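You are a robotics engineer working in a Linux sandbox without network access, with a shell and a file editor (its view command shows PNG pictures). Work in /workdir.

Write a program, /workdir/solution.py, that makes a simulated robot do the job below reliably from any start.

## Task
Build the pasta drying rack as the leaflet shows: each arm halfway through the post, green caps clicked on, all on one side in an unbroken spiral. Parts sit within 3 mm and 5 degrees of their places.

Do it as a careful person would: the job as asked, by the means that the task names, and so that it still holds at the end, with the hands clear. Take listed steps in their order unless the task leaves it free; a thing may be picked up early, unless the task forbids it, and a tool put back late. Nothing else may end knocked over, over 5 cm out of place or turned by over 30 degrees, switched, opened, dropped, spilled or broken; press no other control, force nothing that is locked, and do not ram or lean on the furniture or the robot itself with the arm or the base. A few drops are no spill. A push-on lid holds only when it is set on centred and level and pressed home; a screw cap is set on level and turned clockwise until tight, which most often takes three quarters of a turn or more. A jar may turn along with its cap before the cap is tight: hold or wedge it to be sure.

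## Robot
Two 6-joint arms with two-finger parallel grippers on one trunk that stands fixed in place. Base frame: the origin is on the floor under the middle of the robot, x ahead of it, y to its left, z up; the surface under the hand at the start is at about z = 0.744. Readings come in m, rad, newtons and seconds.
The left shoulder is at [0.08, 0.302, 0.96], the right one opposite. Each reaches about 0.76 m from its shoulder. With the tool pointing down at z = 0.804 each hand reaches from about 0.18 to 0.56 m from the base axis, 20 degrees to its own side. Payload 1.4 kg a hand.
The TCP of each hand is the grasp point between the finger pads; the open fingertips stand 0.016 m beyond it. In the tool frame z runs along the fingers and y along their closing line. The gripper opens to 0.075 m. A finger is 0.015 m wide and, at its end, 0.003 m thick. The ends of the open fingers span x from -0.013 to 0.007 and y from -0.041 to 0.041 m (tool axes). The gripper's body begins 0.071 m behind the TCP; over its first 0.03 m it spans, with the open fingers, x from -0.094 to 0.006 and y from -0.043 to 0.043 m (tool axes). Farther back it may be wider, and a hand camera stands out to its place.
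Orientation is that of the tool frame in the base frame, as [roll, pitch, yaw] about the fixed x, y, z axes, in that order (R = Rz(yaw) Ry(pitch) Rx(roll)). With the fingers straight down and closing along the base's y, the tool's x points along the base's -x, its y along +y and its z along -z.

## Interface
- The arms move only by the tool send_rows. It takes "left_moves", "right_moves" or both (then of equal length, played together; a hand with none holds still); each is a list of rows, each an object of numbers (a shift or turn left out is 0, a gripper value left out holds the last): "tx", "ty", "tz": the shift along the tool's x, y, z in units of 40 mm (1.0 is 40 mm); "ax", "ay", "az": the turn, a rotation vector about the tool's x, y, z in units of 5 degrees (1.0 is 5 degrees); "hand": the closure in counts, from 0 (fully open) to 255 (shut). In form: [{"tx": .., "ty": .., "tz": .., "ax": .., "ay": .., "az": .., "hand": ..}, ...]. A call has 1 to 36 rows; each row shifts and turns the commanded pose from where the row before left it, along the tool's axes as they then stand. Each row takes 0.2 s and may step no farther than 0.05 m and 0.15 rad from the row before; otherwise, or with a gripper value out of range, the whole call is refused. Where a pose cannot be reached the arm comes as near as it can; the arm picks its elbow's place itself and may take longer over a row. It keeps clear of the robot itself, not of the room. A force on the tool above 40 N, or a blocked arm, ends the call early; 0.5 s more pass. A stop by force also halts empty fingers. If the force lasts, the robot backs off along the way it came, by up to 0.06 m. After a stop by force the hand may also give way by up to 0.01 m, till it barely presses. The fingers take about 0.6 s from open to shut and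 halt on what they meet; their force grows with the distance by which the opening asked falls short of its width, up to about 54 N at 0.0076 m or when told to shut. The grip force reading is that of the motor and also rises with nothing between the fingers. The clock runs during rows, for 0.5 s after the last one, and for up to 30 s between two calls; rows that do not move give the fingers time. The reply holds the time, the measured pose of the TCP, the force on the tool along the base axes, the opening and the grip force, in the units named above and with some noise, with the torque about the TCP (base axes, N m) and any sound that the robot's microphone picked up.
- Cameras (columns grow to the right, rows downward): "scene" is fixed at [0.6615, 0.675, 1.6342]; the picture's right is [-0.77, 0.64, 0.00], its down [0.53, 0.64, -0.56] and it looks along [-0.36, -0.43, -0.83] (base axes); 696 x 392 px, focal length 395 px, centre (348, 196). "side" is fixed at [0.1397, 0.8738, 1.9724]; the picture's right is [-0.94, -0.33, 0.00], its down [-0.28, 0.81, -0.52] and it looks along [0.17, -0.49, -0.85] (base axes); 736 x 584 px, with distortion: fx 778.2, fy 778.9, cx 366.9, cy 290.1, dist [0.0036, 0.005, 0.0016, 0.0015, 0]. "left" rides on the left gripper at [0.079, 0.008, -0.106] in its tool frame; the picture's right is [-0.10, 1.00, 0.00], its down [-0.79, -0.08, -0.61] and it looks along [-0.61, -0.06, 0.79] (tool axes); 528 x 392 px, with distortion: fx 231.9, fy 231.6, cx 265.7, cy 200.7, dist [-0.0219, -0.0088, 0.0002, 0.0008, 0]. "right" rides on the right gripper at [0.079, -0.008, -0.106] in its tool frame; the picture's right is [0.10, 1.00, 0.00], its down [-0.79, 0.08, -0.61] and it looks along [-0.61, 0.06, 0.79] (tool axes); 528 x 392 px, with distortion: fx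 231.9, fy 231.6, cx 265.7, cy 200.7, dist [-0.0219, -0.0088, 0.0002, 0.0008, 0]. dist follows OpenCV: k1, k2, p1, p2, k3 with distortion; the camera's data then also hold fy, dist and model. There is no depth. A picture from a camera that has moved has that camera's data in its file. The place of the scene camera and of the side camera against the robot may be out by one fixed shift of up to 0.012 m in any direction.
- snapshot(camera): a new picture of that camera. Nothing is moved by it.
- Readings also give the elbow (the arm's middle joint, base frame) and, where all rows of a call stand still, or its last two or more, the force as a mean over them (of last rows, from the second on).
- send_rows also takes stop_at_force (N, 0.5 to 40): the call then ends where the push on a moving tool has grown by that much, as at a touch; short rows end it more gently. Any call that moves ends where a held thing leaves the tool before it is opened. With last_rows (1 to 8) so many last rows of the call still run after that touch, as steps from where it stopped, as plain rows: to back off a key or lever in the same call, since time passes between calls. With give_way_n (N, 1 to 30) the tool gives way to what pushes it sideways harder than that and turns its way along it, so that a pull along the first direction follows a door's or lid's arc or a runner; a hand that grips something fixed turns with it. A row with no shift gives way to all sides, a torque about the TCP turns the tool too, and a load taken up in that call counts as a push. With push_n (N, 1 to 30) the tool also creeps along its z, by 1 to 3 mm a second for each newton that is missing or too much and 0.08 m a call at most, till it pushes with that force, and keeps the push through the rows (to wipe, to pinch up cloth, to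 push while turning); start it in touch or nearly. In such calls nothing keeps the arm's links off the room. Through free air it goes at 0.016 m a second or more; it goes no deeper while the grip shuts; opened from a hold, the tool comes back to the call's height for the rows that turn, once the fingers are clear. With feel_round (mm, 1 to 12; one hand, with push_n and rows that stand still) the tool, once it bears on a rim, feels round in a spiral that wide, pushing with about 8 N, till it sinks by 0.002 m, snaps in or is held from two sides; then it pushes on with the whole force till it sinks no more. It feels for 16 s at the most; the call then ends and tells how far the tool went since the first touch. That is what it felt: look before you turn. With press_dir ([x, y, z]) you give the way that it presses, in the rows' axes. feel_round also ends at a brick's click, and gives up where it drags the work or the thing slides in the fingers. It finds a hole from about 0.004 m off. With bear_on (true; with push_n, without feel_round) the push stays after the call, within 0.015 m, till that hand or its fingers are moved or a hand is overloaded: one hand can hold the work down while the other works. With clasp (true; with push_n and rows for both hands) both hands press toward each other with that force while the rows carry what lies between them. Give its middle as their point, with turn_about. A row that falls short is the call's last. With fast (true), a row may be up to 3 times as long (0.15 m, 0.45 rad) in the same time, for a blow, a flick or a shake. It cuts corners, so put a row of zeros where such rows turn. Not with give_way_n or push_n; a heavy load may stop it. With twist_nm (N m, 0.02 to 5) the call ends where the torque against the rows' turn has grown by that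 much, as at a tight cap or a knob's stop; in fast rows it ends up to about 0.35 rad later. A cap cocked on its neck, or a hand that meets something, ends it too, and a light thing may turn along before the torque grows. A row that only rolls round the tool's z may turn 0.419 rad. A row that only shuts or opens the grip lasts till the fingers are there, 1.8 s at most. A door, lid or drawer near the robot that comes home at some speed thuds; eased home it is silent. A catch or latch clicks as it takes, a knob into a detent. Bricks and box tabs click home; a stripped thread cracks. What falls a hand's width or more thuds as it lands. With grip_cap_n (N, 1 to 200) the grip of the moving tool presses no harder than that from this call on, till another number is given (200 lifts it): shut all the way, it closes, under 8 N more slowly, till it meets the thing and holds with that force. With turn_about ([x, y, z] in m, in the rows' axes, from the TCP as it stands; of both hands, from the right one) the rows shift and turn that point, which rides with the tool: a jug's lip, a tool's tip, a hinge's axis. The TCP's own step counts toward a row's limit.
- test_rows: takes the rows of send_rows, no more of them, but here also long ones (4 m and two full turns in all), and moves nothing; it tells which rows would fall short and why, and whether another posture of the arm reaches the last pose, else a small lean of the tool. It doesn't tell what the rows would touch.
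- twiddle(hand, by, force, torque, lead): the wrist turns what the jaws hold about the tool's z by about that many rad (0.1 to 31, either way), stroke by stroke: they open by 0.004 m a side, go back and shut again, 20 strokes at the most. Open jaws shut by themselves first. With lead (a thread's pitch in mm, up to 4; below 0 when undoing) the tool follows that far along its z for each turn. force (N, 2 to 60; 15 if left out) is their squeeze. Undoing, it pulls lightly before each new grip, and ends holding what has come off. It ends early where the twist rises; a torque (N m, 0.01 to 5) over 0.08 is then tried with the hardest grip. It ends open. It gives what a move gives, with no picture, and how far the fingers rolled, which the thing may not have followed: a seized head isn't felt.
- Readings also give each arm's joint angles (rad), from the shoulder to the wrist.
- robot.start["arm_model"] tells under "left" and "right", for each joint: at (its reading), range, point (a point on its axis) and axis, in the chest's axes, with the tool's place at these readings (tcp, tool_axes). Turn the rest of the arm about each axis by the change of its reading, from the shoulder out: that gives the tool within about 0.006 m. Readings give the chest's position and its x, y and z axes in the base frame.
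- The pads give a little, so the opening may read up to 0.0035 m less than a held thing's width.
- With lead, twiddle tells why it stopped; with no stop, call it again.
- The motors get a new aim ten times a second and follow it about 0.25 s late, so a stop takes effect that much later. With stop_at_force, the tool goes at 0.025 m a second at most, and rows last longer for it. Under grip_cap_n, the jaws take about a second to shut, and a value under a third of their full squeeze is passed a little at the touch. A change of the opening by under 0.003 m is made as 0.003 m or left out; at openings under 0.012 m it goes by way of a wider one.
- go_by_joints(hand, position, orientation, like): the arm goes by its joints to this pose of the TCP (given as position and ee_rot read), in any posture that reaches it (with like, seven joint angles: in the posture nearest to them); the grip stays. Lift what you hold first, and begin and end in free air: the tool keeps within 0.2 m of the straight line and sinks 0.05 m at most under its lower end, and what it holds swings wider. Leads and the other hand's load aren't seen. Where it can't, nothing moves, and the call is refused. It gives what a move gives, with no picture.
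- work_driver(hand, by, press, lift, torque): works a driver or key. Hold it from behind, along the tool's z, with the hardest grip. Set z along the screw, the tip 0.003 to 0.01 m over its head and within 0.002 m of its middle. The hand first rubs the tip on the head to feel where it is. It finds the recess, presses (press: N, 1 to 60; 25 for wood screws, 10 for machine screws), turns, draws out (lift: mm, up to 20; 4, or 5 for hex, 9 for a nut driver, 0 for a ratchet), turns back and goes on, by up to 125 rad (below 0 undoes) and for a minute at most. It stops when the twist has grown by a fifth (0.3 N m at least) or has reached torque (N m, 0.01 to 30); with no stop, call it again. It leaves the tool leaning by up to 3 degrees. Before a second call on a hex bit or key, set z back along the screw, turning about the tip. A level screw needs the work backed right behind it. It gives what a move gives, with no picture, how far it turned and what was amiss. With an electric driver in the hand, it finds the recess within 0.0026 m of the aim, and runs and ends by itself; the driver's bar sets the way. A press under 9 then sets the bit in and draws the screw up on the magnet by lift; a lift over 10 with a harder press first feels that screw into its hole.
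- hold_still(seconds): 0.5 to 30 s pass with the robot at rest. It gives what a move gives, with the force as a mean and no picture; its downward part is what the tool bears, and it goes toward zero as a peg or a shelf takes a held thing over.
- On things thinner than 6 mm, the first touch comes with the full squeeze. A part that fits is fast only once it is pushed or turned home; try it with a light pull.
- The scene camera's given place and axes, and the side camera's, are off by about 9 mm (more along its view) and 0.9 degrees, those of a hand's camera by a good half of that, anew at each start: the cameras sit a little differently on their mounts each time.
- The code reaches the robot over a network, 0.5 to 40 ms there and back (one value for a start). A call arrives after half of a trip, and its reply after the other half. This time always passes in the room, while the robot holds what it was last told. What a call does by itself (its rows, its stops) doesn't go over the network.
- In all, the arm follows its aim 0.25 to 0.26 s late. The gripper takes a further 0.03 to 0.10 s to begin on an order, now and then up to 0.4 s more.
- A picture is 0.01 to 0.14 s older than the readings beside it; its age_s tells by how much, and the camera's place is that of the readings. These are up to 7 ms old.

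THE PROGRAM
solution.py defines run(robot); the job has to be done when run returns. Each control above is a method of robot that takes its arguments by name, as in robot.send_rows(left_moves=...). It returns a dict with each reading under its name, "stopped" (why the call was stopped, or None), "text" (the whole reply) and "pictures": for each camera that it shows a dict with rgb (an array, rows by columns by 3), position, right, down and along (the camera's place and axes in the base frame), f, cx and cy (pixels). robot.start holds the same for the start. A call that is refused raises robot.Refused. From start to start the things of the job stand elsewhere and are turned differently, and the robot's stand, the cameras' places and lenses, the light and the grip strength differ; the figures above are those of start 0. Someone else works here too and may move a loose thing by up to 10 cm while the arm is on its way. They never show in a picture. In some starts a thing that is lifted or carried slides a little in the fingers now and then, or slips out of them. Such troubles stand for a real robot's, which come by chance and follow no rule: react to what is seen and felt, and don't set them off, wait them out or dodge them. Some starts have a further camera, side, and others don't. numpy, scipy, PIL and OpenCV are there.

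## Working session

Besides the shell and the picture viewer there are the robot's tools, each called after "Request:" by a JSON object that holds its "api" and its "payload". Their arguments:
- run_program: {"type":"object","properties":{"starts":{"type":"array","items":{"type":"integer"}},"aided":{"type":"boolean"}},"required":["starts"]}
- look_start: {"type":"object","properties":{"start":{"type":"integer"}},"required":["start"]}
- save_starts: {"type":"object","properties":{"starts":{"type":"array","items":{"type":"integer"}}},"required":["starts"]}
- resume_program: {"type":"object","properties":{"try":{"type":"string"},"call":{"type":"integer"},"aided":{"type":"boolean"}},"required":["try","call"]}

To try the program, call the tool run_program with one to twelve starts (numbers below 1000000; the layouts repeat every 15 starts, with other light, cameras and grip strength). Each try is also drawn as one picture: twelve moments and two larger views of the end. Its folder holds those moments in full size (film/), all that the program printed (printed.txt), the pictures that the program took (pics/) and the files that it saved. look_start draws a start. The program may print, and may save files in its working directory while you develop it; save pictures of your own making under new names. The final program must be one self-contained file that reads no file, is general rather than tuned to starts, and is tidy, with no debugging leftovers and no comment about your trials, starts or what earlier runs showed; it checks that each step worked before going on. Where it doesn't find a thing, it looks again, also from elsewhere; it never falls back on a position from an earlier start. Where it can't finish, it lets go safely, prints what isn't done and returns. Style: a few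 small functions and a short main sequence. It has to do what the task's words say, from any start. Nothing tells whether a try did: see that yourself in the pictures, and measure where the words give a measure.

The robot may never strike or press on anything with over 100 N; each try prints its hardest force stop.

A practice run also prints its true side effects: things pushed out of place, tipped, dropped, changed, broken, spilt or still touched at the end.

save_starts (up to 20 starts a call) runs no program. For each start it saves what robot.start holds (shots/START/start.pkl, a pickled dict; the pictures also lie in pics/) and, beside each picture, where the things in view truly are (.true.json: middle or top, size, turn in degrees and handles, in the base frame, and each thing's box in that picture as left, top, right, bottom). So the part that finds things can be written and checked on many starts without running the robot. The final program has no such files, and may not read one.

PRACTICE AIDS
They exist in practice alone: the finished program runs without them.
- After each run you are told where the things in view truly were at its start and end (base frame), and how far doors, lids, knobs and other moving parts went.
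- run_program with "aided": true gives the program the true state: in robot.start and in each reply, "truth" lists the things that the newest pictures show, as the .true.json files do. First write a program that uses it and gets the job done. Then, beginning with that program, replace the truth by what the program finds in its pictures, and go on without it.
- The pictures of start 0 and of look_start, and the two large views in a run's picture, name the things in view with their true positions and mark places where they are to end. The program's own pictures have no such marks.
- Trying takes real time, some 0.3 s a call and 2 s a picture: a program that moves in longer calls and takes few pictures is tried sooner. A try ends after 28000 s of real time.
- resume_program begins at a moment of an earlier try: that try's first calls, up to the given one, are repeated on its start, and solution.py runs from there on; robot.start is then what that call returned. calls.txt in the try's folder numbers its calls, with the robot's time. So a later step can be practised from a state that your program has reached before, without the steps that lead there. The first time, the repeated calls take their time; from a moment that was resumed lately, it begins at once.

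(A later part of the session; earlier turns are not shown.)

```bash
cd /workdir && ls && wc -l src/*.py dev/*.py
```

```text
dev
pics
runs
shots
solution.py
src
start0
tmp
    95 src/a_geometry.py
   120 src/b_shapes.py
   333 src/c_vision.py
    99 src/d_armmodel.py
   118 src/e_find.py
   111 src/f_plan.py
   146 src/g_rig.py
    66 src/h_survey.py
   125 src/i_handling.py
   266 src/j_steps.py
    36 src/k_main.py
     2 src/z_dev.py
     7 dev/build.py
    44 dev/cal.py
     9 dev/calls.py
    31 dev/cfg.py
     5 dev/chk.py
     6 dev/ed.py
    39 dev/fitkin.py
    25 dev/geo.py
    65 dev/harness.py
    89 dev/kin.py
    14 dev/lay.py
    13 dev/lay2.py
    53 dev/mock.py
    24 dev/ov.py
    19 dev/sheet.py
  1535 dev/sol.py
    25 dev/t1.py
    11 dev/t10.py
    13 dev/t11.py
     5 dev/t12.py
    24 dev/t13.py
    10 dev/t14.py
    44 dev/t2.py
    19 dev/t3.py
    12 dev/t4.py
     7 dev/t5.py
    16 dev/t6.py
    25 dev/t7.py
    13 dev/t8.py
    14 dev/t9.py
    28 dev/view.py
    15 dev/zoom.py
  3776 total
```

```bash
cd /workdir && cat src/a_geometry.py src/b_shapes.py
```

```text
"""Builds the pasta drying rack: post into the base, six arms through the post, a cap on each."""
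import copy
import functools
import itertools

import cv2
import numpy as np
from scipy.spatial import ConvexHull
from scipy.spatial.transform import Rotation

LEFT, RIGHT = HANDS = ("left", "right")
X, Y, Z = np.eye(3)
DEG, MM = np.pi / 180, 0.001
inv, norm = np.linalg.inv, np.linalg.norm
LOG = CHECKPOINT = lambda *args: None  # DEV


class Setback(Exception):
    """A step did not work out."""


# ---------------------------------------------------------------- poses

def unit(v):
    return v / np.maximum(norm(v, axis=-1, keepdims=True), 1e-12)


def pose(at=(0, 0, 0), turn=(0, 0, 0)):
    """4 x 4 pose from a position and a rotation vector."""
    T = np.eye(4)
    T[:3, :3], T[:3, 3] = cv2.Rodrigues(np.asarray(turn, float))[0], at
    return T


def apply(T, points):
    return np.asarray(points) @ T[:3, :3].T + T[:3, 3]


def offset(A, B):
    """Shift and rotation vector that lead from pose A to pose B, in A's axes."""
    M = inv(A) @ B
    return np.r_[M[:3, 3], Rotation.from_matrix(M[:3, :3]).as_rotvec()]


def between(A, B, share):
    return A @ pose(*(share * offset(A, B)).reshape(2, 3))


def heading(v):
    return np.arctan2(v[1], v[0])


def wrap(angle, period=2 * np.pi):
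    return (angle + period / 2) % period - period / 2


def tool_pose(at, yaw, pitch, roll=0.0):
    """Tool pose whose fingers point along the heading yaw, pitch below the horizontal."""
    return pose(at, yaw * Z) @ pose(turn=(pitch + np.pi / 2) * Y) @ pose(turn=roll * Z)


# ---------------------------------------------------------------- arm kinematics

FOOT = {LEFT: pose([0.06, 0.3, 0.96]), RIGHT: pose([0.06, -0.3, 0.96])}
JOINT_AT = np.array([[0, 0, 0], [20, 0, 0], [0, 0, 264], [245, 0, 60], [74, 0, 0], [0, 0, 0]]) * MM
JOINT_AXIS = np.array([Z, Y, Y, Y, Z, X])
JOINT_MIN = np.array([-2.58, -1.535, -1.15, -1.535, -1.535, -2.059])
JOINT_MAX = np.array([2.58, 2.059, 1.483, 1.535, 1.535, 2.059])
TCP = pose([0.1663, 0, -0.044], np.pi / 2 * Y)


def link_poses(foot, q):
    """Poses of the six links and of the tool."""
    poses = [foot]
    for at, axis, angle in zip(JOINT_AT, JOINT_AXIS, q):
        poses.append(poses[-1] @ pose(at, axis * angle))
    return poses[1:] + [poses[-1] @ TCP]


def joints(foot, T):
    """Joint angles for a tool pose; beyond the arm's reach the elbow comes out straight."""
    wrist = inv(foot) @ T @ inv(TCP)
    at, along = wrist[:3, 3], wrist[:3, 0]
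    yaw = heading(at)
    along = apply(pose(turn=-yaw * Z), along)
    pitch, side = np.arctan2(-along[2], along[0]), np.arcsin(np.clip(along[1], -1, 1))
    upper, fore, hinge = norm(JOINT_AT[2:5], axis=1)
    out = norm(at[:2]) - JOINT_AT[1, 0] - hinge * np.cos(pitch)
    up = at[2] + hinge * np.sin(pitch)
    bend = np.arccos(np.clip((out**2 + up**2 - upper**2 - fore**2) / (2 * upper * fore), -1, 1))
    shoulder = np.arctan2(out, up) - np.arctan2(fore * np.sin(bend), upper + fore * np.cos(bend))
    elbow = bend - np.arctan2(JOINT_AT[3, 0], JOINT_AT[3, 2])
    rest = inv(pose(turn=yaw * Z) @ pose(turn=pitch * Y) @ pose(turn=side * Z)) @ wrist
    roll = np.arctan2(rest[2, 1], rest[1, 1])
    return np.array([yaw, shoulder, elbow, pitch - shoulder - elbow, side, roll])
# ---------------------------------------------------------------- shapes

class Solid:
    """A convex piece, given by its corners in mm: its planes, and points along its edges."""

    def __init__(self, corners, spacing=1.5):
        hull = ConvexHull(np.asarray(corners, float) * MM)
        self.corners = hull.points[hull.vertices]
        self.planes = np.unique(hull.equations.round(7), axis=0)
        self.middle, self.half = (self.corners.min(0) + self.corners.max(0)) / 2, np.ptp(self.corners, axis=0) / 2
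        edges = []
        for face, corner in itertools.product(range(len(hull.simplices)), range(3)):
            other = hull.neighbors[face, corner]
            normals = hull.equations[[face, other], :3]
            if other > face and normals[0] @ normals[1] < 0.9999:
                a, b = hull.points[np.delete(hull.simplices[face], corner)]
                count = int(norm(b - a) / (spacing * MM)) + 1
                edges += [[a + (b - a) * (i + 0.5) / count, *normals] for i in range(count)]
        self.edges = np.array(edges)

    def outline(self, eye):
        """The edge points (with the normals of their two faces) that bound the piece, seen from eye."""
        facing = np.einsum("ni,nki->nk", eye - self.edges[:, 0], self.edges[:, 1:]) > 0
        return self.edges[facing[:, 0] != facing[:, 1]]

    def hides(self, eye, points):
        """Whether the piece lies between the eye and each point."""
        height = self.planes[:, :3] @ eye + self.planes[:, 3]
        rate = (points - eye) @ self.planes[:, :3].T + 1e-12
        crossing = -height / rate
        enters = np.where(rate < 0, crossing, 0).max(1, initial=0)
        return enters < np.where(rate > 0, crossing, 1).min(1, initial=1)

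    def distance(self, points, limit):
        """Distance of the nearest of the points, or limit if they are all farther off."""
        x, y, z = np.abs(points - self.middle).T < (self.half + max(limit, 0))[:, None]
        near = points[x & y & z]
        return (near @ self.planes[:, :3].T + self.planes[:, 3]).max(1).min(initial=limit)


def box(xs, ys, zs, spacing=1.5):
    return Solid(list(itertools.product(xs, ys, zs)), spacing)


def rod(radius, start, end, bevels=(0, 0), sides=36, spacing=1.5, axes=(X, Y, Z), centre=(0, 0, 0)):
    """A cylinder along the third of the axes, with bevelled ends."""
    rings = {(radius - bevels[0], start), (radius, start + bevels[0]),
             (radius, end - bevels[1]), (radius - bevels[1], end)}
    corners = [[r * np.cos(a), r * np.sin(a), z]
               for r, z in rings for a in np.arange(sides) * 2 * np.pi / sides]
    return Solid(np.array(corners) @ np.array(axes) + centre, spacing)


# Sizes in mm. The base's frame lies on its top, the post's at its shoulder, an arm's in the middle
# of the finished arm (z toward the bare tip) and a cap's in its middle (z toward the closed end).
BASE_HALF, BASE_THICK, SOCKET_HALF = 100, 36, 12.5
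POST_RADIUS, POST_TOP, TENON_HALF, TENON_LENGTH = 19, 269, 12, 26
HOLE_RADIUS, HOLE_HEIGHTS, HOLE_TURNS = 6.5, 122 + 24 * np.arange(6), np.arange(15, 180, 30) * DEG
ARM_RADIUS, ARM_TIP, ARM_END = 6, 132, 140
CAP_RADIUS, CAP_HALF = 10, 11


def socket_rim():
    return np.array([[(SOCKET_HALF * side + s * np.cross(Z, side)) * MM, Z, -side]
                     for side in (X, Y, -X, -Y) for s in np.linspace(-11, 11, 15)])


def hole_rims():
    rims = []
    for height, turn in zip(HOLE_HEIGHTS, HOLE_TURNS):
        for end, a in itertools.product((0, np.pi), np.arange(24) * np.pi / 12):
            y, z = HOLE_RADIUS * np.cos(a), HOLE_RADIUS * np.sin(a)
            surface = np.array([np.sqrt(POST_RADIUS**2 - y**2), y, 0])
            rim = [(surface + (height + z) * Z) * MM, unit(surface), -unit(np.array([0, y, z]))]
            rims.append(apply(pose(turn=(turn + end) * Z), rim))
    return np.array(rims)


class Shape:
    """A thing's convex pieces, the material that shows in pictures, the rims of its holes and its weight."""

    def __init__(self, solids, material=None, rims=np.zeros((0, 3, 3)), weight=0.0):
        self.solids, self.material, self.rims, self.weight = solids, material, rims, weight
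        points = np.vstack([s.corners for s in solids] + [s.edges[:, 0] for s in solids])
        self.points = points[np.unique(np.round(points / (7 * MM)), axis=0, return_index=True)[1]]
        self.centre = (points.min(0) + points.max(0)) / 2
        self.radius = norm(points - self.centre, axis=1).max()

    def outline(self, eye):
        facing = np.sum(unit(eye - self.rims[:, 0]) * self.rims[:, 1], axis=1) > 0.4
        return np.vstack([s.outline(eye) for s in self.solids] + [self.rims[facing]])


def finger(side, sections, material=None):
    """Part of a finger whose pad lies in the plane y = 0, from sections (z, x from, x to, thickness)."""
    rings = [[[x, side * y, z] for x in (x0, x1) for y in (0, thick)] for z, x0, x1, thick in sections]
    return Shape([Solid(a + b, 2) for a, b in zip(rings, rings[1:])], material)


WOOD, GREEN, BLACK, BLUE = range(4)
BASE = Shape([box((-BASE_HALF, BASE_HALF), (-BASE_HALF, BASE_HALF), (-BASE_THICK, 0))], WOOD, socket_rim())
POST = Shape([rod(POST_RADIUS, 0, POST_TOP, (0, 2)),
              box((-TENON_HALF, TENON_HALF), (-TENON_HALF, TENON_HALF), (-TENON_LENGTH, 1))],
             WOOD, hole_rims(), weight=1.8)
ARM = Shape([rod(ARM_RADIUS, -ARM_TIP, ARM_TIP, (0, 1)),
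             rod(CAP_RADIUS, -ARM_END, 2 * CAP_HALF - ARM_END, (2, 1))], WOOD, weight=0.22)
CAP = Shape([rod(CAP_RADIUS, -CAP_HALF, CAP_HALF, (1, 2))], GREEN)
POST_REST = Shape([box((-90, 90), (-27, 27), (0, 3), 6)] + [box(ends, (-27, 27), (3, 33), 6) for ends in ((-90, -74), (74, 90))])
ARM_REST = Shape([box((-95, 95), (-126, 126), (0, 3), 6)] + [box(ends, (-126, 126), (3, 20), 6) for ends in ((-95, -79), (79, 95))])
TRUNK = Shape([box((-150, 125), (-400, 400), (830, 895), 20), rod(35, 895, 1600, sides=8, spacing=20)])
FINGERS = {side: finger(side, [(16, -3, 5, 3), (-9, -19, 6, 7.5), (-50, -50, 7, 25), (-71, -94, 7, 27)], BLACK)
           for side in (-1, 1)}
PALM = Shape([box((-94, 6), (-45, 45), (-92, -71), 8), rod(31, -200, -85, sides=10, spacing=8, centre=(-44, 0, 0)),
              box((-100, -70), (-18, 18), (-125, -85), 8), box((-20, 66), (-12, 12), (-124, -110), 8),
              box((-20, 6), (-45, 45), (-71, -54), 8)])
CAMERA = Shape([box((-12, 12), (-12, 12), (-24, -2), 6)])
LINKS = [Shape([box((-45, 55), (-50, 50), (-70, 35), 12)]),
         Shape([box((-32, 32), (-45, 45), (-30, 294), 12)]),
         Shape([box((-30, 70), (-35, 35), (-30, 85), 12), box((60, 275), (-35, 35), (30, 90), 12)]),
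         Shape([box((-30, 40), (-35, 35), (-30, 50), 12), box((30, 105), (-32, 32), (25, 95), 12)]), None, None]
```

```bash
cd /workdir && cat src/c_vision.py src/d_armmodel.py
```

```text
# ---------------------------------------------------------------- pictures

GAMMA = 1.5
OPPONENT = np.array([[0.3, 0.6, 0.1], [0.7, 0, -0.7], [-0.7, 1.4, -0.7]]).T
DIRECTIONS = 12


def sample(image, pixels):
    return cv2.remap(image, pixels.astype(np.float32), None, cv2.INTER_LINEAR, borderMode=cv2.BORDER_REPLICATE)


def hues(rgb):
    """Brightness, red against blue, and green against both."""
    r, g, b = np.moveaxis(rgb, 2, 0)
    level = (r + g + b) / 3 + 10
    return level, (r - b) / level, (g - (r + b) / 2) / level


def colour_cast(data):
    """How much too warm a camera's colours are, going by the blue of the table."""
    warmth = hues(cv2.blur(np.asarray(data["rgb"], np.float32), (7, 7)))[1]
    return float(np.clip(np.percentile(warmth, 3) + 0.31, -0.15, 0.1))


class Picture:
    """One camera picture, with its lens and the colour maps that the search for edges uses."""

    def __init__(self, camera, data, cast=0.0):
        self.camera = camera + " camera"
        axes = Rotation.from_matrix(np.array([data["right"], data["down"], data["along"]]).T)
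        self.given_pose = pose(data["position"], axes.as_rotvec())
        self.focal = np.array([data["f"], data.get("fy", data["f"])])
        self.centre = np.array([data["cx"], data["cy"]]) - 0.5
        self.distortion = data.get("dist", np.zeros(5))
        self.rgb = np.asarray(data["rgb"], np.float32)
        self.size = np.array(self.rgb.shape[1::-1])
        self.light = cv2.GaussianBlur((self.rgb / 255) ** GAMMA, (0, 0), 0.7)
        level, warmth, green = hues(cv2.GaussianBlur(self.rgb, (0, 0), 0.8))
        self.material = np.dstack([(warmth - cast - 0.06) / 0.18, (green - 0.045) / 0.1, (140 - level) / 50,
                                   np.minimum(cast - warmth - 0.09, 0.16 - green) / 0.1]).clip(0, 1)

    def project(self, points):
        """Pixels of points given in the camera's axes; those outside its cone land far away."""
        k1, k2, p1, p2, k3 = self.distortion
        x, y = points[:, :2].T / np.maximum(points[:, 2], 1e-4)
        r2 = x * x + y * y
        gain = 1 + r2 * (k1 + r2 * (k2 + r2 * k3))
        lens = np.c_[x * gain + 2 * p1 * x * y + p2 * (r2 + 2 * x * x),
                     y * gain + p1 * (r2 + 2 * y * y) + 2 * p2 * x * y]
        return np.where((r2 < 2.9)[:, None], lens * self.focal + self.centre, -1e3)

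    def holds(self, pixels, border=4):
        return ((pixels > border) & (pixels < self.size - 1 - border)).all(1)

    def edge_distance(self):
        """Quarter pixels to the nearest edge, and to the nearest change of material, by material and direction."""
        colours = cv2.GaussianBlur(self.rgb, (0, 0), 0.9) @ OPPONENT
        dx, dy = (cv2.Sobel(colours, -1, i, 1 - i).astype(np.int16) for i in (1, 0))
        rows, columns = np.nonzero(cv2.Canny(dx, dy, 20, 36, L2gradient=True)[3:-3, 3:-3]) + np.array(3)
        slopes = np.dstack([dx[rows, columns], dy[rows, columns]]).astype(float)
        normals = unit(slopes[np.arange(len(rows)), norm(slopes, axis=2).argmax(1)])
        normals, rows, columns = np.vstack([normals, -normals]), np.tile(rows, 2), np.tile(columns, 2)
        right, down = np.rint(2.2 * normals.T).astype(int)
        inner, outer = self.material[rows - down, columns - right], self.material[rows + down, columns + right]
        maps = np.ones((2, BLUE, DIRECTIONS, *self.size[::-1]), np.uint8)
        for direction in range(DIRECTIONS):
            facing = np.abs(wrap(heading(normals.T) - direction * 2 * np.pi / DIRECTIONS)) < 27 * DEG
            for change, material in np.ndindex(2, BLUE):
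                chosen = facing & (inner[:, material] - change * outer[:, material] > 0.4)
                plane = maps[change, material, direction]
                plane[rows[chosen], columns[chosen]] = 0
                plane[:] = np.minimum(cv2.distanceTransform(plane, cv2.DIST_L2, 3), 63) * 4
        return maps

    def edge_profiles(self, outline, steps):
        """The picture's slope at these steps across each outline point, and how like the thing's border it is."""
        along = outline.normals[:, None, ::-1] * [1.2, -1.2]

        def across(image, shift):
            at = outline.pixels[:, None] + outline.normals[:, None] * (steps + shift)[:, None]
            return sum(sample(image, at + side * along) for side in (-1, 0, 1)) / 3

        outer, inner = across(self.light, 0.75), across(self.light, -0.75)
        slope = norm((outer - inner) @ OPPONENT, axis=2)
        contrast = 255 * norm((outer ** (1 / GAMMA) - inner ** (1 / GAMMA)) @ OPPONENT, axis=2)
        peak = slope >= cv2.dilate(slope, np.ones((1, 5)))
        peak[:, [0, -1]] = False
        inside, outside = (across(self.material, shift)[np.arange(len(slope)), :, outline.materials]
                           for shift in (-2, 2))
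        return slope, peak * inside * (1 - 0.3 * outside) * np.clip((contrast - 3.5) / (contrast + 6), 0, 1)


# ---------------------------------------------------------------- where everything is

def spread(shift, turn):
    """Six standard deviations from a shift in mm and a turn in degrees (one or three of each)."""
    return np.r_[np.ones(3) * shift * MM, np.ones(3) * turn * DEG]


def twists(T):
    """The 6 x 6 matrix that carries (shift, turn) from the axes of T to those of its parent."""
    R, M = T[:3, :3], np.zeros((6, 6))
    x, y, z = T[:3, 3]
    M[:3, :3] = M[3:, 3:] = R
    M[:3, 3:] = np.array([[0, -z, y], [z, 0, -x], [-y, x, 0]]) @ R
    return M


class Frame:
    def __init__(self, index):
        self.slot = slice(6 * index, 6 * index + 6)
        self.parent, self.shape, self.reading, self.local = None, None, np.eye(4), np.eye(4)


class World:
    """A tree of frames (joints, cameras, parts) whose errors one Kalman filter estimates together."""

    SIZE = 6 * 46

    def __init__(self):
        self.frames, self.known = {}, {}
        self.error, self.covariance = np.zeros(self.SIZE), np.zeros((self.SIZE, self.SIZE))

    def copy(self):
        other = World()
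        other.frames = {name: copy.copy(frame) for name, frame in self.frames.items()}
        other.covariance = self.covariance.copy()
        return other

    def become(self, other):
        self.frames, self.covariance, self.known = other.frames, other.covariance, {}

    def put(self, name, parent, local, doubt=np.zeros(6), shape=None):
        """Creates a frame, or places it anew and forgets what was known of it."""
        frame = self.frames.setdefault(name, Frame(len(self.frames)))
        frame.parent, frame.local, frame.shape = parent, local, shape or frame.shape
        self.covariance[frame.slot] = self.covariance[:, frame.slot] = 0
        self.loosen(name, doubt)

    def loosen(self, name, doubt, about=None):
        """Allows for an unknown motion of a frame, along and round the axes of the pose about."""
        slot = self.frames[name].slot
        motion = np.diag(doubt) if about is None else twists(inv(self[name]) @ about) * doubt
        self.covariance[slot, slot] += motion @ motion.T
        self.known = {}

    def attach(self, name, parent):
        """Lets a frame ride on another parent from now on, keeping what is known of its pose."""
        frame, (T, moves), (carrier, carrier_moves) = self.frames[name], self.locate(name), self.locate(parent)
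        change = np.eye(self.SIZE)
        change[frame.slot] = twists(inv(T)) @ (moves - carrier_moves)
        self.covariance = change @ self.covariance @ change.T
        frame.parent, frame.local, self.known = parent, inv(carrier) @ T, {}

    def read(self, name, reading):
        self.frames[name].reading, self.known = reading, {}

    def locate(self, name):
        """A frame's pose, and its twist for a change of each number of the state."""
        if name is None:
            return np.eye(4), np.zeros((6, self.SIZE))
        if name not in self.known:
            frame = self.frames[name]
            T, moves = self.locate(frame.parent)
            T, moves = T @ frame.reading @ frame.local @ pose(*self.error[frame.slot].reshape(2, 3)), moves.copy()
            moves[:, frame.slot] = twists(T)
            self.known[name] = T, moves
        return self.known[name]

    def __getitem__(self, name):
        return self.locate(name)[0]

    def rides_on(self, name, carrier):
        return name == carrier or name is not None and self.rides_on(self.frames[name].parent, carrier)

    def bodies(self, carrier=None):
        return {name: (frame.shape, self[name]) for name, frame in self.frames.items()
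                if frame.shape and self.rides_on(name, carrier)}

    def parts(self, carrier=None):
        return [name for name, (shape, _) in self.bodies(carrier).items() if shape.material in (WOOD, GREEN)]

    def assume(self, error):
        self.error, self.known = error, {}

    def solve(self, jacobian, misfit):
        """State error and covariance after measurements that are scaled to unit noise."""
        used = np.flatnonzero(np.abs(jacobian).sum(0) * self.covariance.diagonal() > 0)
        J, P = jacobian[:, used], self.covariance[:, used]
        gain = P @ inv(np.eye(len(used)) + J.T @ J @ P[used])
        return gain @ (J.T @ misfit), self.covariance - gain @ (J.T @ J) @ P.T

    def commit(self, error, covariance):
        for frame in self.frames.values():
            frame.local = frame.local @ pose(*error[frame.slot].reshape(2, 3))
        self.covariance = (covariance + covariance.T) / 2
        self.assume(np.zeros(self.SIZE))

    def constrain(self, name, other, wanted, doubt, about):
        """Takes in that a frame has the wanted pose against another, within doubt along the axes of about."""
        (T, moves), other_moves = self.locate(name), self.locate(other)[1]
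        jacobian = twists(inv(about)) @ (moves - other_moves)
        self.commit(*self.solve(jacobian / doubt[:, None], offset(about, wanted @ inv(T) @ about) / doubt))

    def hidden(self, eye, points):
        """Which of the points something covers, seen from eye."""
        covered, rays = np.zeros(len(points), bool), unit(points - eye)
        for shape, T in self.bodies().values():
            towards = apply(T, shape.centre) - eye
            near = ~covered & (towards @ towards - np.maximum(rays @ towards, 0) ** 2 < shape.radius**2)
            if near.any():
                local = apply(inv(T), np.vstack([eye, points[near]]))
                covered[near] = np.any([s.hides(local[0], local[1:]) for s in shape.solids], axis=0)
        return covered


# ---------------------------------------------------------------- fitting outlines to pictures

class Outline:
    """The visible outline of some things in a picture, and how it moves with the world's state."""

    def __init__(self, world, picture, names):
        camera, camera_moves = world.locate(picture.camera)
        eye, to_camera = camera[:3, 3], inv(camera)
        edges = [self.edges_in_view(world.frames[name].shape, world[name], picture, camera) for name in names]
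        owners = np.repeat(np.arange(len(names)), [len(e) for e in edges])
        points, first, second = np.vstack(edges).transpose(1, 0, 2)
        facing = np.sum(first * (eye - points), axis=1, keepdims=True) > 0
        front, back = np.where(facing, first, second), np.where(facing, second, first)
        along = np.cross(front, back)
        out = unit(np.cross(along, points - eye))
        out *= np.sign(np.sum(out * np.cross(along, front), axis=1, keepdims=True))
        pixels = picture.project(apply(to_camera, points))
        slope = np.stack([picture.project(apply(to_camera, points + 1e-5 * axis)) - pixels
                          for axis in (X, Y, Z)], axis=2) / 1e-5
        normals = unit(np.einsum("nij,nj->ni", slope, along)[:, ::-1] * [1, -1])
        scale = np.einsum("ni,nij,nj->n", normals, slope, out)[:, None]
        lifted = points + (unit(eye - points) + front) * 0.0003
        beside = 2 * out / np.maximum(np.abs(scale), 1)
        beside += front * np.maximum(-np.sum(beside * front, axis=1, keepdims=True), 0)
        seen = ~world.hidden(eye, np.vstack([lifted, lifted + beside])).reshape(2, -1).any(0)
        self.owners, self.pixels, self.normals = owners[seen], pixels[seen], (normals * np.sign(scale))[seen]
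        self.materials = np.array([world.frames[name].shape.material for name in names])[self.owners]
        slope = np.dstack([slope, np.cross(points[:, None], slope)])[seen]
        self.motion = np.vstack([slope[self.owners == i] @ (world.locate(name)[1] - camera_moves)
                                 for i, name in enumerate(names)])
        self.points, self.out, self.scale = points[seen], out[seen], np.abs(scale[seen, 0])  # DEV

    @staticmethod
    def edges_in_view(shape, T, picture, camera):
        edges = shape.outline(apply(inv(T), camera[:3, 3])) @ T[:3, :3].T
        edges[:, 0] += T[:3, 3]
        pixels = picture.project(apply(inv(camera), edges[:, 0]))
        keep = np.unique(np.round(pixels / 4) @ [1, 1000], return_index=True)[1]
        return edges[keep[picture.holds(pixels[keep])]]


def search(world, picture, outline, breadth):
    """Moves the estimate to where the outline lies best on edges, by narrowing random trials."""
    random, weights = np.random.default_rng(0), np.bincount(outline.owners)[outline.owners] ** -0.5
    rows = random.choice(len(weights), min(len(weights), 250), replace=False, p=weights / weights.sum())
    motion = outline.motion[rows].reshape(-1, world.SIZE)
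    used = np.flatnonzero(np.abs(motion).sum(0) * world.covariance.diagonal() > 0)
    values, vectors = np.linalg.eigh(world.covariance[np.ix_(used, used)])
    root = world.covariance[:, used] @ vectors[:, values > 1e-12] / np.sqrt(values[values > 1e-12])
    _, sizes, modes = np.linalg.svd(motion @ root / np.sqrt(len(rows)), full_matrices=False)
    reach = np.percentile(norm(motion @ root, axis=1), 90) * breadth
    if reach < 0.7:
        return
    basis, sizes = root @ modes[sizes > 0.2].T, sizes[sizes > 0.2]
    effect = (motion @ basis).T
    here = np.linalg.lstsq(effect.T, motion @ world.error, rcond=None)[0]
    directions = np.rint(heading(outline.normals[rows].T) * DIRECTIONS / 2 / np.pi).astype(int) % DIRECTIONS
    trials = random.normal(size=(2000, len(sizes))) * breadth
    for blur in np.geomspace(max(reach / 2.5, 1.6), 1.1, 8):
        pixels = outline.pixels[rows] + (trials @ effect).reshape(len(trials), -1, 2)
        x, y = np.clip(np.rint(pixels), 0, picture.size - 1).astype(int).transpose(2, 0, 1)
        nearness = np.exp(-0.5 * (np.arange(256) / 4 / blur) ** 2)
        edge, border = nearness[picture.edge_distance[:, outline.materials[rows], directions, y, x]].mean(2)
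        best = trials[np.argsort(0.002 * np.sum((trials + here) ** 2, axis=1) - 0.6 * edge - 0.4 * border)[:25]]
        step = np.minimum(1.2 * blur / sizes / np.sqrt(len(sizes)), 0.6)
        trials = np.vstack([best, np.repeat(best, 16, axis=0) + random.normal(size=(400, len(sizes))) * step])
    world.assume(world.error + basis @ best[0])


def refine(world, picture, outline):
    """One Gauss-Newton step toward the nearest edges; gives the covariance and each point's miss."""
    steps = np.arange(-4, 4.1, 0.5)
    slope, strength = picture.edge_profiles(outline, steps)
    rows, best = np.arange(len(strength)), np.argmax(strength * np.exp(-steps**2 / 12), axis=1)
    before, at, after = (slope[rows, np.clip(best + i, 0, len(steps) - 1)] for i in (-1, 0, 1))
    miss = steps[best] + 0.25 * (after - before) / np.maximum(2 * at - before - after, 1e-4)
    miss = np.where(strength[rows, best] > 0.06, miss, 9)
    jacobian = np.einsum("ni,nij->nj", outline.normals, outline.motion)
    misfit = miss + jacobian @ world.error
    shared_bias = np.c_[0.3 * (outline.owners[:, None] == np.unique(outline.owners)), 0.15 * outline.normals]
    for tolerance in (4.0, 2.5, 1.8):
        weight = np.clip(1 - (miss / tolerance) ** 2, 0, 1) * strength[rows, best] / 0.7
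        ways, sizes, _ = np.linalg.svd(shared_bias * weight[:, None], full_matrices=False)
        system = np.c_[jacobian, misfit] * weight[:, None]
        system -= ways * (1 - 1 / np.hypot(1, sizes)) @ (ways.T @ system)
        error, covariance = world.solve(system[:, :-1], system[:, -1])
        miss = misfit - jacobian @ error
    world.assume(error)
    return covariance, miss


def fit(world, picture, names, needed=0.5, breadths=(1.2, 0.25)):
    """Fits things to a picture. Gives, for those in view, the share of the outline that lies on edges.

    Only things that reach the needed share change the estimate."""
    trial = world.copy()
    for breadth in (*breadths, None, None):
        outline = Outline(trial, picture, names)
        if len(outline.pixels) < 6:
            return {}
        if breadth:
            search(trial, picture, outline, breadth)
        else:
            covariance, miss = refine(trial, picture, outline)
    misses = {name: np.abs(miss[outline.owners == i]) for i, name in enumerate(names)}
    shares = {name: np.mean(m < 1.2) for name, m in misses.items() if len(m) >= 6}
    good = [name for name in shares if shares[name] >= needed]
    TRACE(trial, picture, names, outline, miss, shares)  # DEV
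    if len(good) == len(shares) > 0:
        world.commit(trial.error, covariance)
    elif sum(len(misses[name]) for name in good) > 0.35 * len(miss):
        shares.update(fit(world, picture, good, needed, breadths))
    else:
        shares = {name: min(share, 0.9 * needed) for name, share in shares.items()}
    return shares
def TRACE(*args): pass  # DEV
# ---------------------------------------------------------------- the robot's true shape

JOINT_DOUBT = np.array([0.3, 0.8, 0.3, 2.2, 2.2, 2.2])
SAG = np.array([0, 0.9, 0.55, 3.0, 6.7, 0]) * DEG
STICTION = np.array([0.12, 0.3, 0.28, 0.2, 0.2, 0.18]) * DEG
STIFFNESS = np.array([80, 80, 80, 10, 10, 10])
BACKLASH = 0.12 * DEG
TOUCHING = np.zeros(3), np.zeros(3)


def tool_reading(reply, hand):
    return pose(reply[hand + "_position"], Rotation.from_euler("xyz", reply[hand + "_ee_rot"]).as_rotvec())


def torques(poses, point, force):
    """The joint torques from a force (base axes) at a point (tool axes), given the poses of links and tool."""
    links = np.array(poses[:6])
    moments = np.cross(apply(poses[6], point) - links[:, :3, 3], force)
    return np.einsum("ni,nij,nj->n", moments, links[:, :3, :3], JOINT_AXIS)


def sag(q):
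    """How far each joint bends under the hand's weight."""
    return SAG * torques(link_poses(pose(), q), [-0.044, 0, -0.09], -Z)


class Limb:
    """One robot arm in the world: its motors' angles, bent by sag, backlash and the estimated errors."""

    def __init__(self, world, hand, reading, camera_pose):
        self.world, self.hand, self.aim, self.aim_known = world, hand, reading, False
        self.q, self.slack, self.width = joints(FOOT[hand], reading), 0.0, 0.075
        self.wanted, self.lead, self.trim = self.q, np.zeros(6), np.zeros(6)
        self.push = TOUCHING
        self.mount = inv(reading) @ camera_pose
        self.links = [f"{hand} link {i}" for i in range(6)]
        world.put(hand + " foot", None, FOOT[hand], spread((8, 8, 5), (0.4, 1.4, 0.3)))
        for i, parent in enumerate([hand + " foot"] + self.links[:-1]):
            world.put(self.links[i], parent, pose(), spread(0, JOINT_AXIS[i] * JOINT_DOUBT[i]), LINKS[i])
        world.put(hand, self.links[-1], TCP, shape=PALM)
        world.put(hand + " camera", hand, self.mount, spread((4, 4, 8), 0.4), CAMERA)
        for side, shape in FINGERS.items():
            world.put(f"{hand} finger {side}", hand, pose(), shape=shape)
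        self.follow(reading)
        world.constrain(hand, None, reading, spread(6, 5), reading)

    def follow(self, reading):
        """Takes in a new reading of the tool's pose; the farther the arm went, the less its fine error holds."""
        q = joints(FOOT[self.hand], reading)
        self.slack = np.clip(self.slack - 0.5 * (q[0] - self.q[0]), -BACKLASH, BACKLASH)
        for name, at, axis, angle in zip(self.links, JOINT_AT, JOINT_AXIS, q + sag(q) + self.slack * np.eye(6)[0]):
            self.world.read(name, pose(at, axis * angle))
        open_fingers(self.world, self.hand, self.width)
        moved = min(np.abs(q - self.q).max() / (8 * DEG), 1)
        if moved == 1:
            self.world.put(self.hand, self.links[-1], TCP)
        self.world.loosen(self.hand, spread(0.3, 0.08) * np.sqrt(moved))
        self.world.loosen(self.hand, spread(0, 0.06 * Z) * moved**0.25, about=FOOT[self.hand])
        self.q = q

    def offsets(self):
        return np.array([cv2.Rodrigues(self.world.frames[name].local[:3, :3])[0][:, 0] @ axis
                         for name, axis in zip(self.links, JOINT_AXIS)])

    def angles(self, T):
        """The motors' angles that truly bring the tool to this pose."""
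        q = joints(self.world[self.hand + " foot"], T @ inv(self.world.frames[self.hand].local) @ TCP)
        return q - self.offsets() - sag(q)

    def poses(self, q):
        """The true poses of links and tool at these angles of the motors."""
        return link_poses(self.world[self.hand + " foot"], q + self.offsets() + sag(q))

    def strain(self, q, point, force):
        """How far the soft joints must aim beyond q to exert a force at a point of the tool."""
        return torques(self.poses(q), point, force) / STIFFNESS

    def aims(self, path, push=None):
        """Where the motors must aim to pass these angles in spite of friction, load and drift."""
        to_tool, aims = inv(self.world[self.hand]), []
        loads = [(apply(to_tool @ T, shape.centre), shape.weight * Z)
                 for shape, T in self.world.bodies(self.hand).values() if shape.weight]
        point, force = push or (self.push[0], np.zeros(3))
        ramp = int(norm(force - self.push[1]) / 3) + 1
        for i in range(max(len(path), ramp)):
            before, self.wanted = self.wanted if i else self.q, path[min(i, len(path) - 1)]
            self.lead = np.clip(self.lead + self.wanted - before, -STICTION, STICTION)
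            pushed = point, force + (self.push[1] - force) * max(0, 1 - (i + 1) / ramp)
            aims.append(self.wanted + self.lead + self.trim + sum(self.strain(self.wanted, *load) for load in [*loads, pushed]))
        self.push = point, force
        return np.array(aims)

    def learn_drift(self):
        self.trim = np.clip(self.trim + 0.5 * np.clip(self.wanted - self.q, -0.6 * DEG, 0.6 * DEG), -DEG, DEG)


def open_fingers(world, hand, width):
    for side in FINGERS:
        world.read(f"{hand} finger {side}", pose(side * width / 2 * Y))
```

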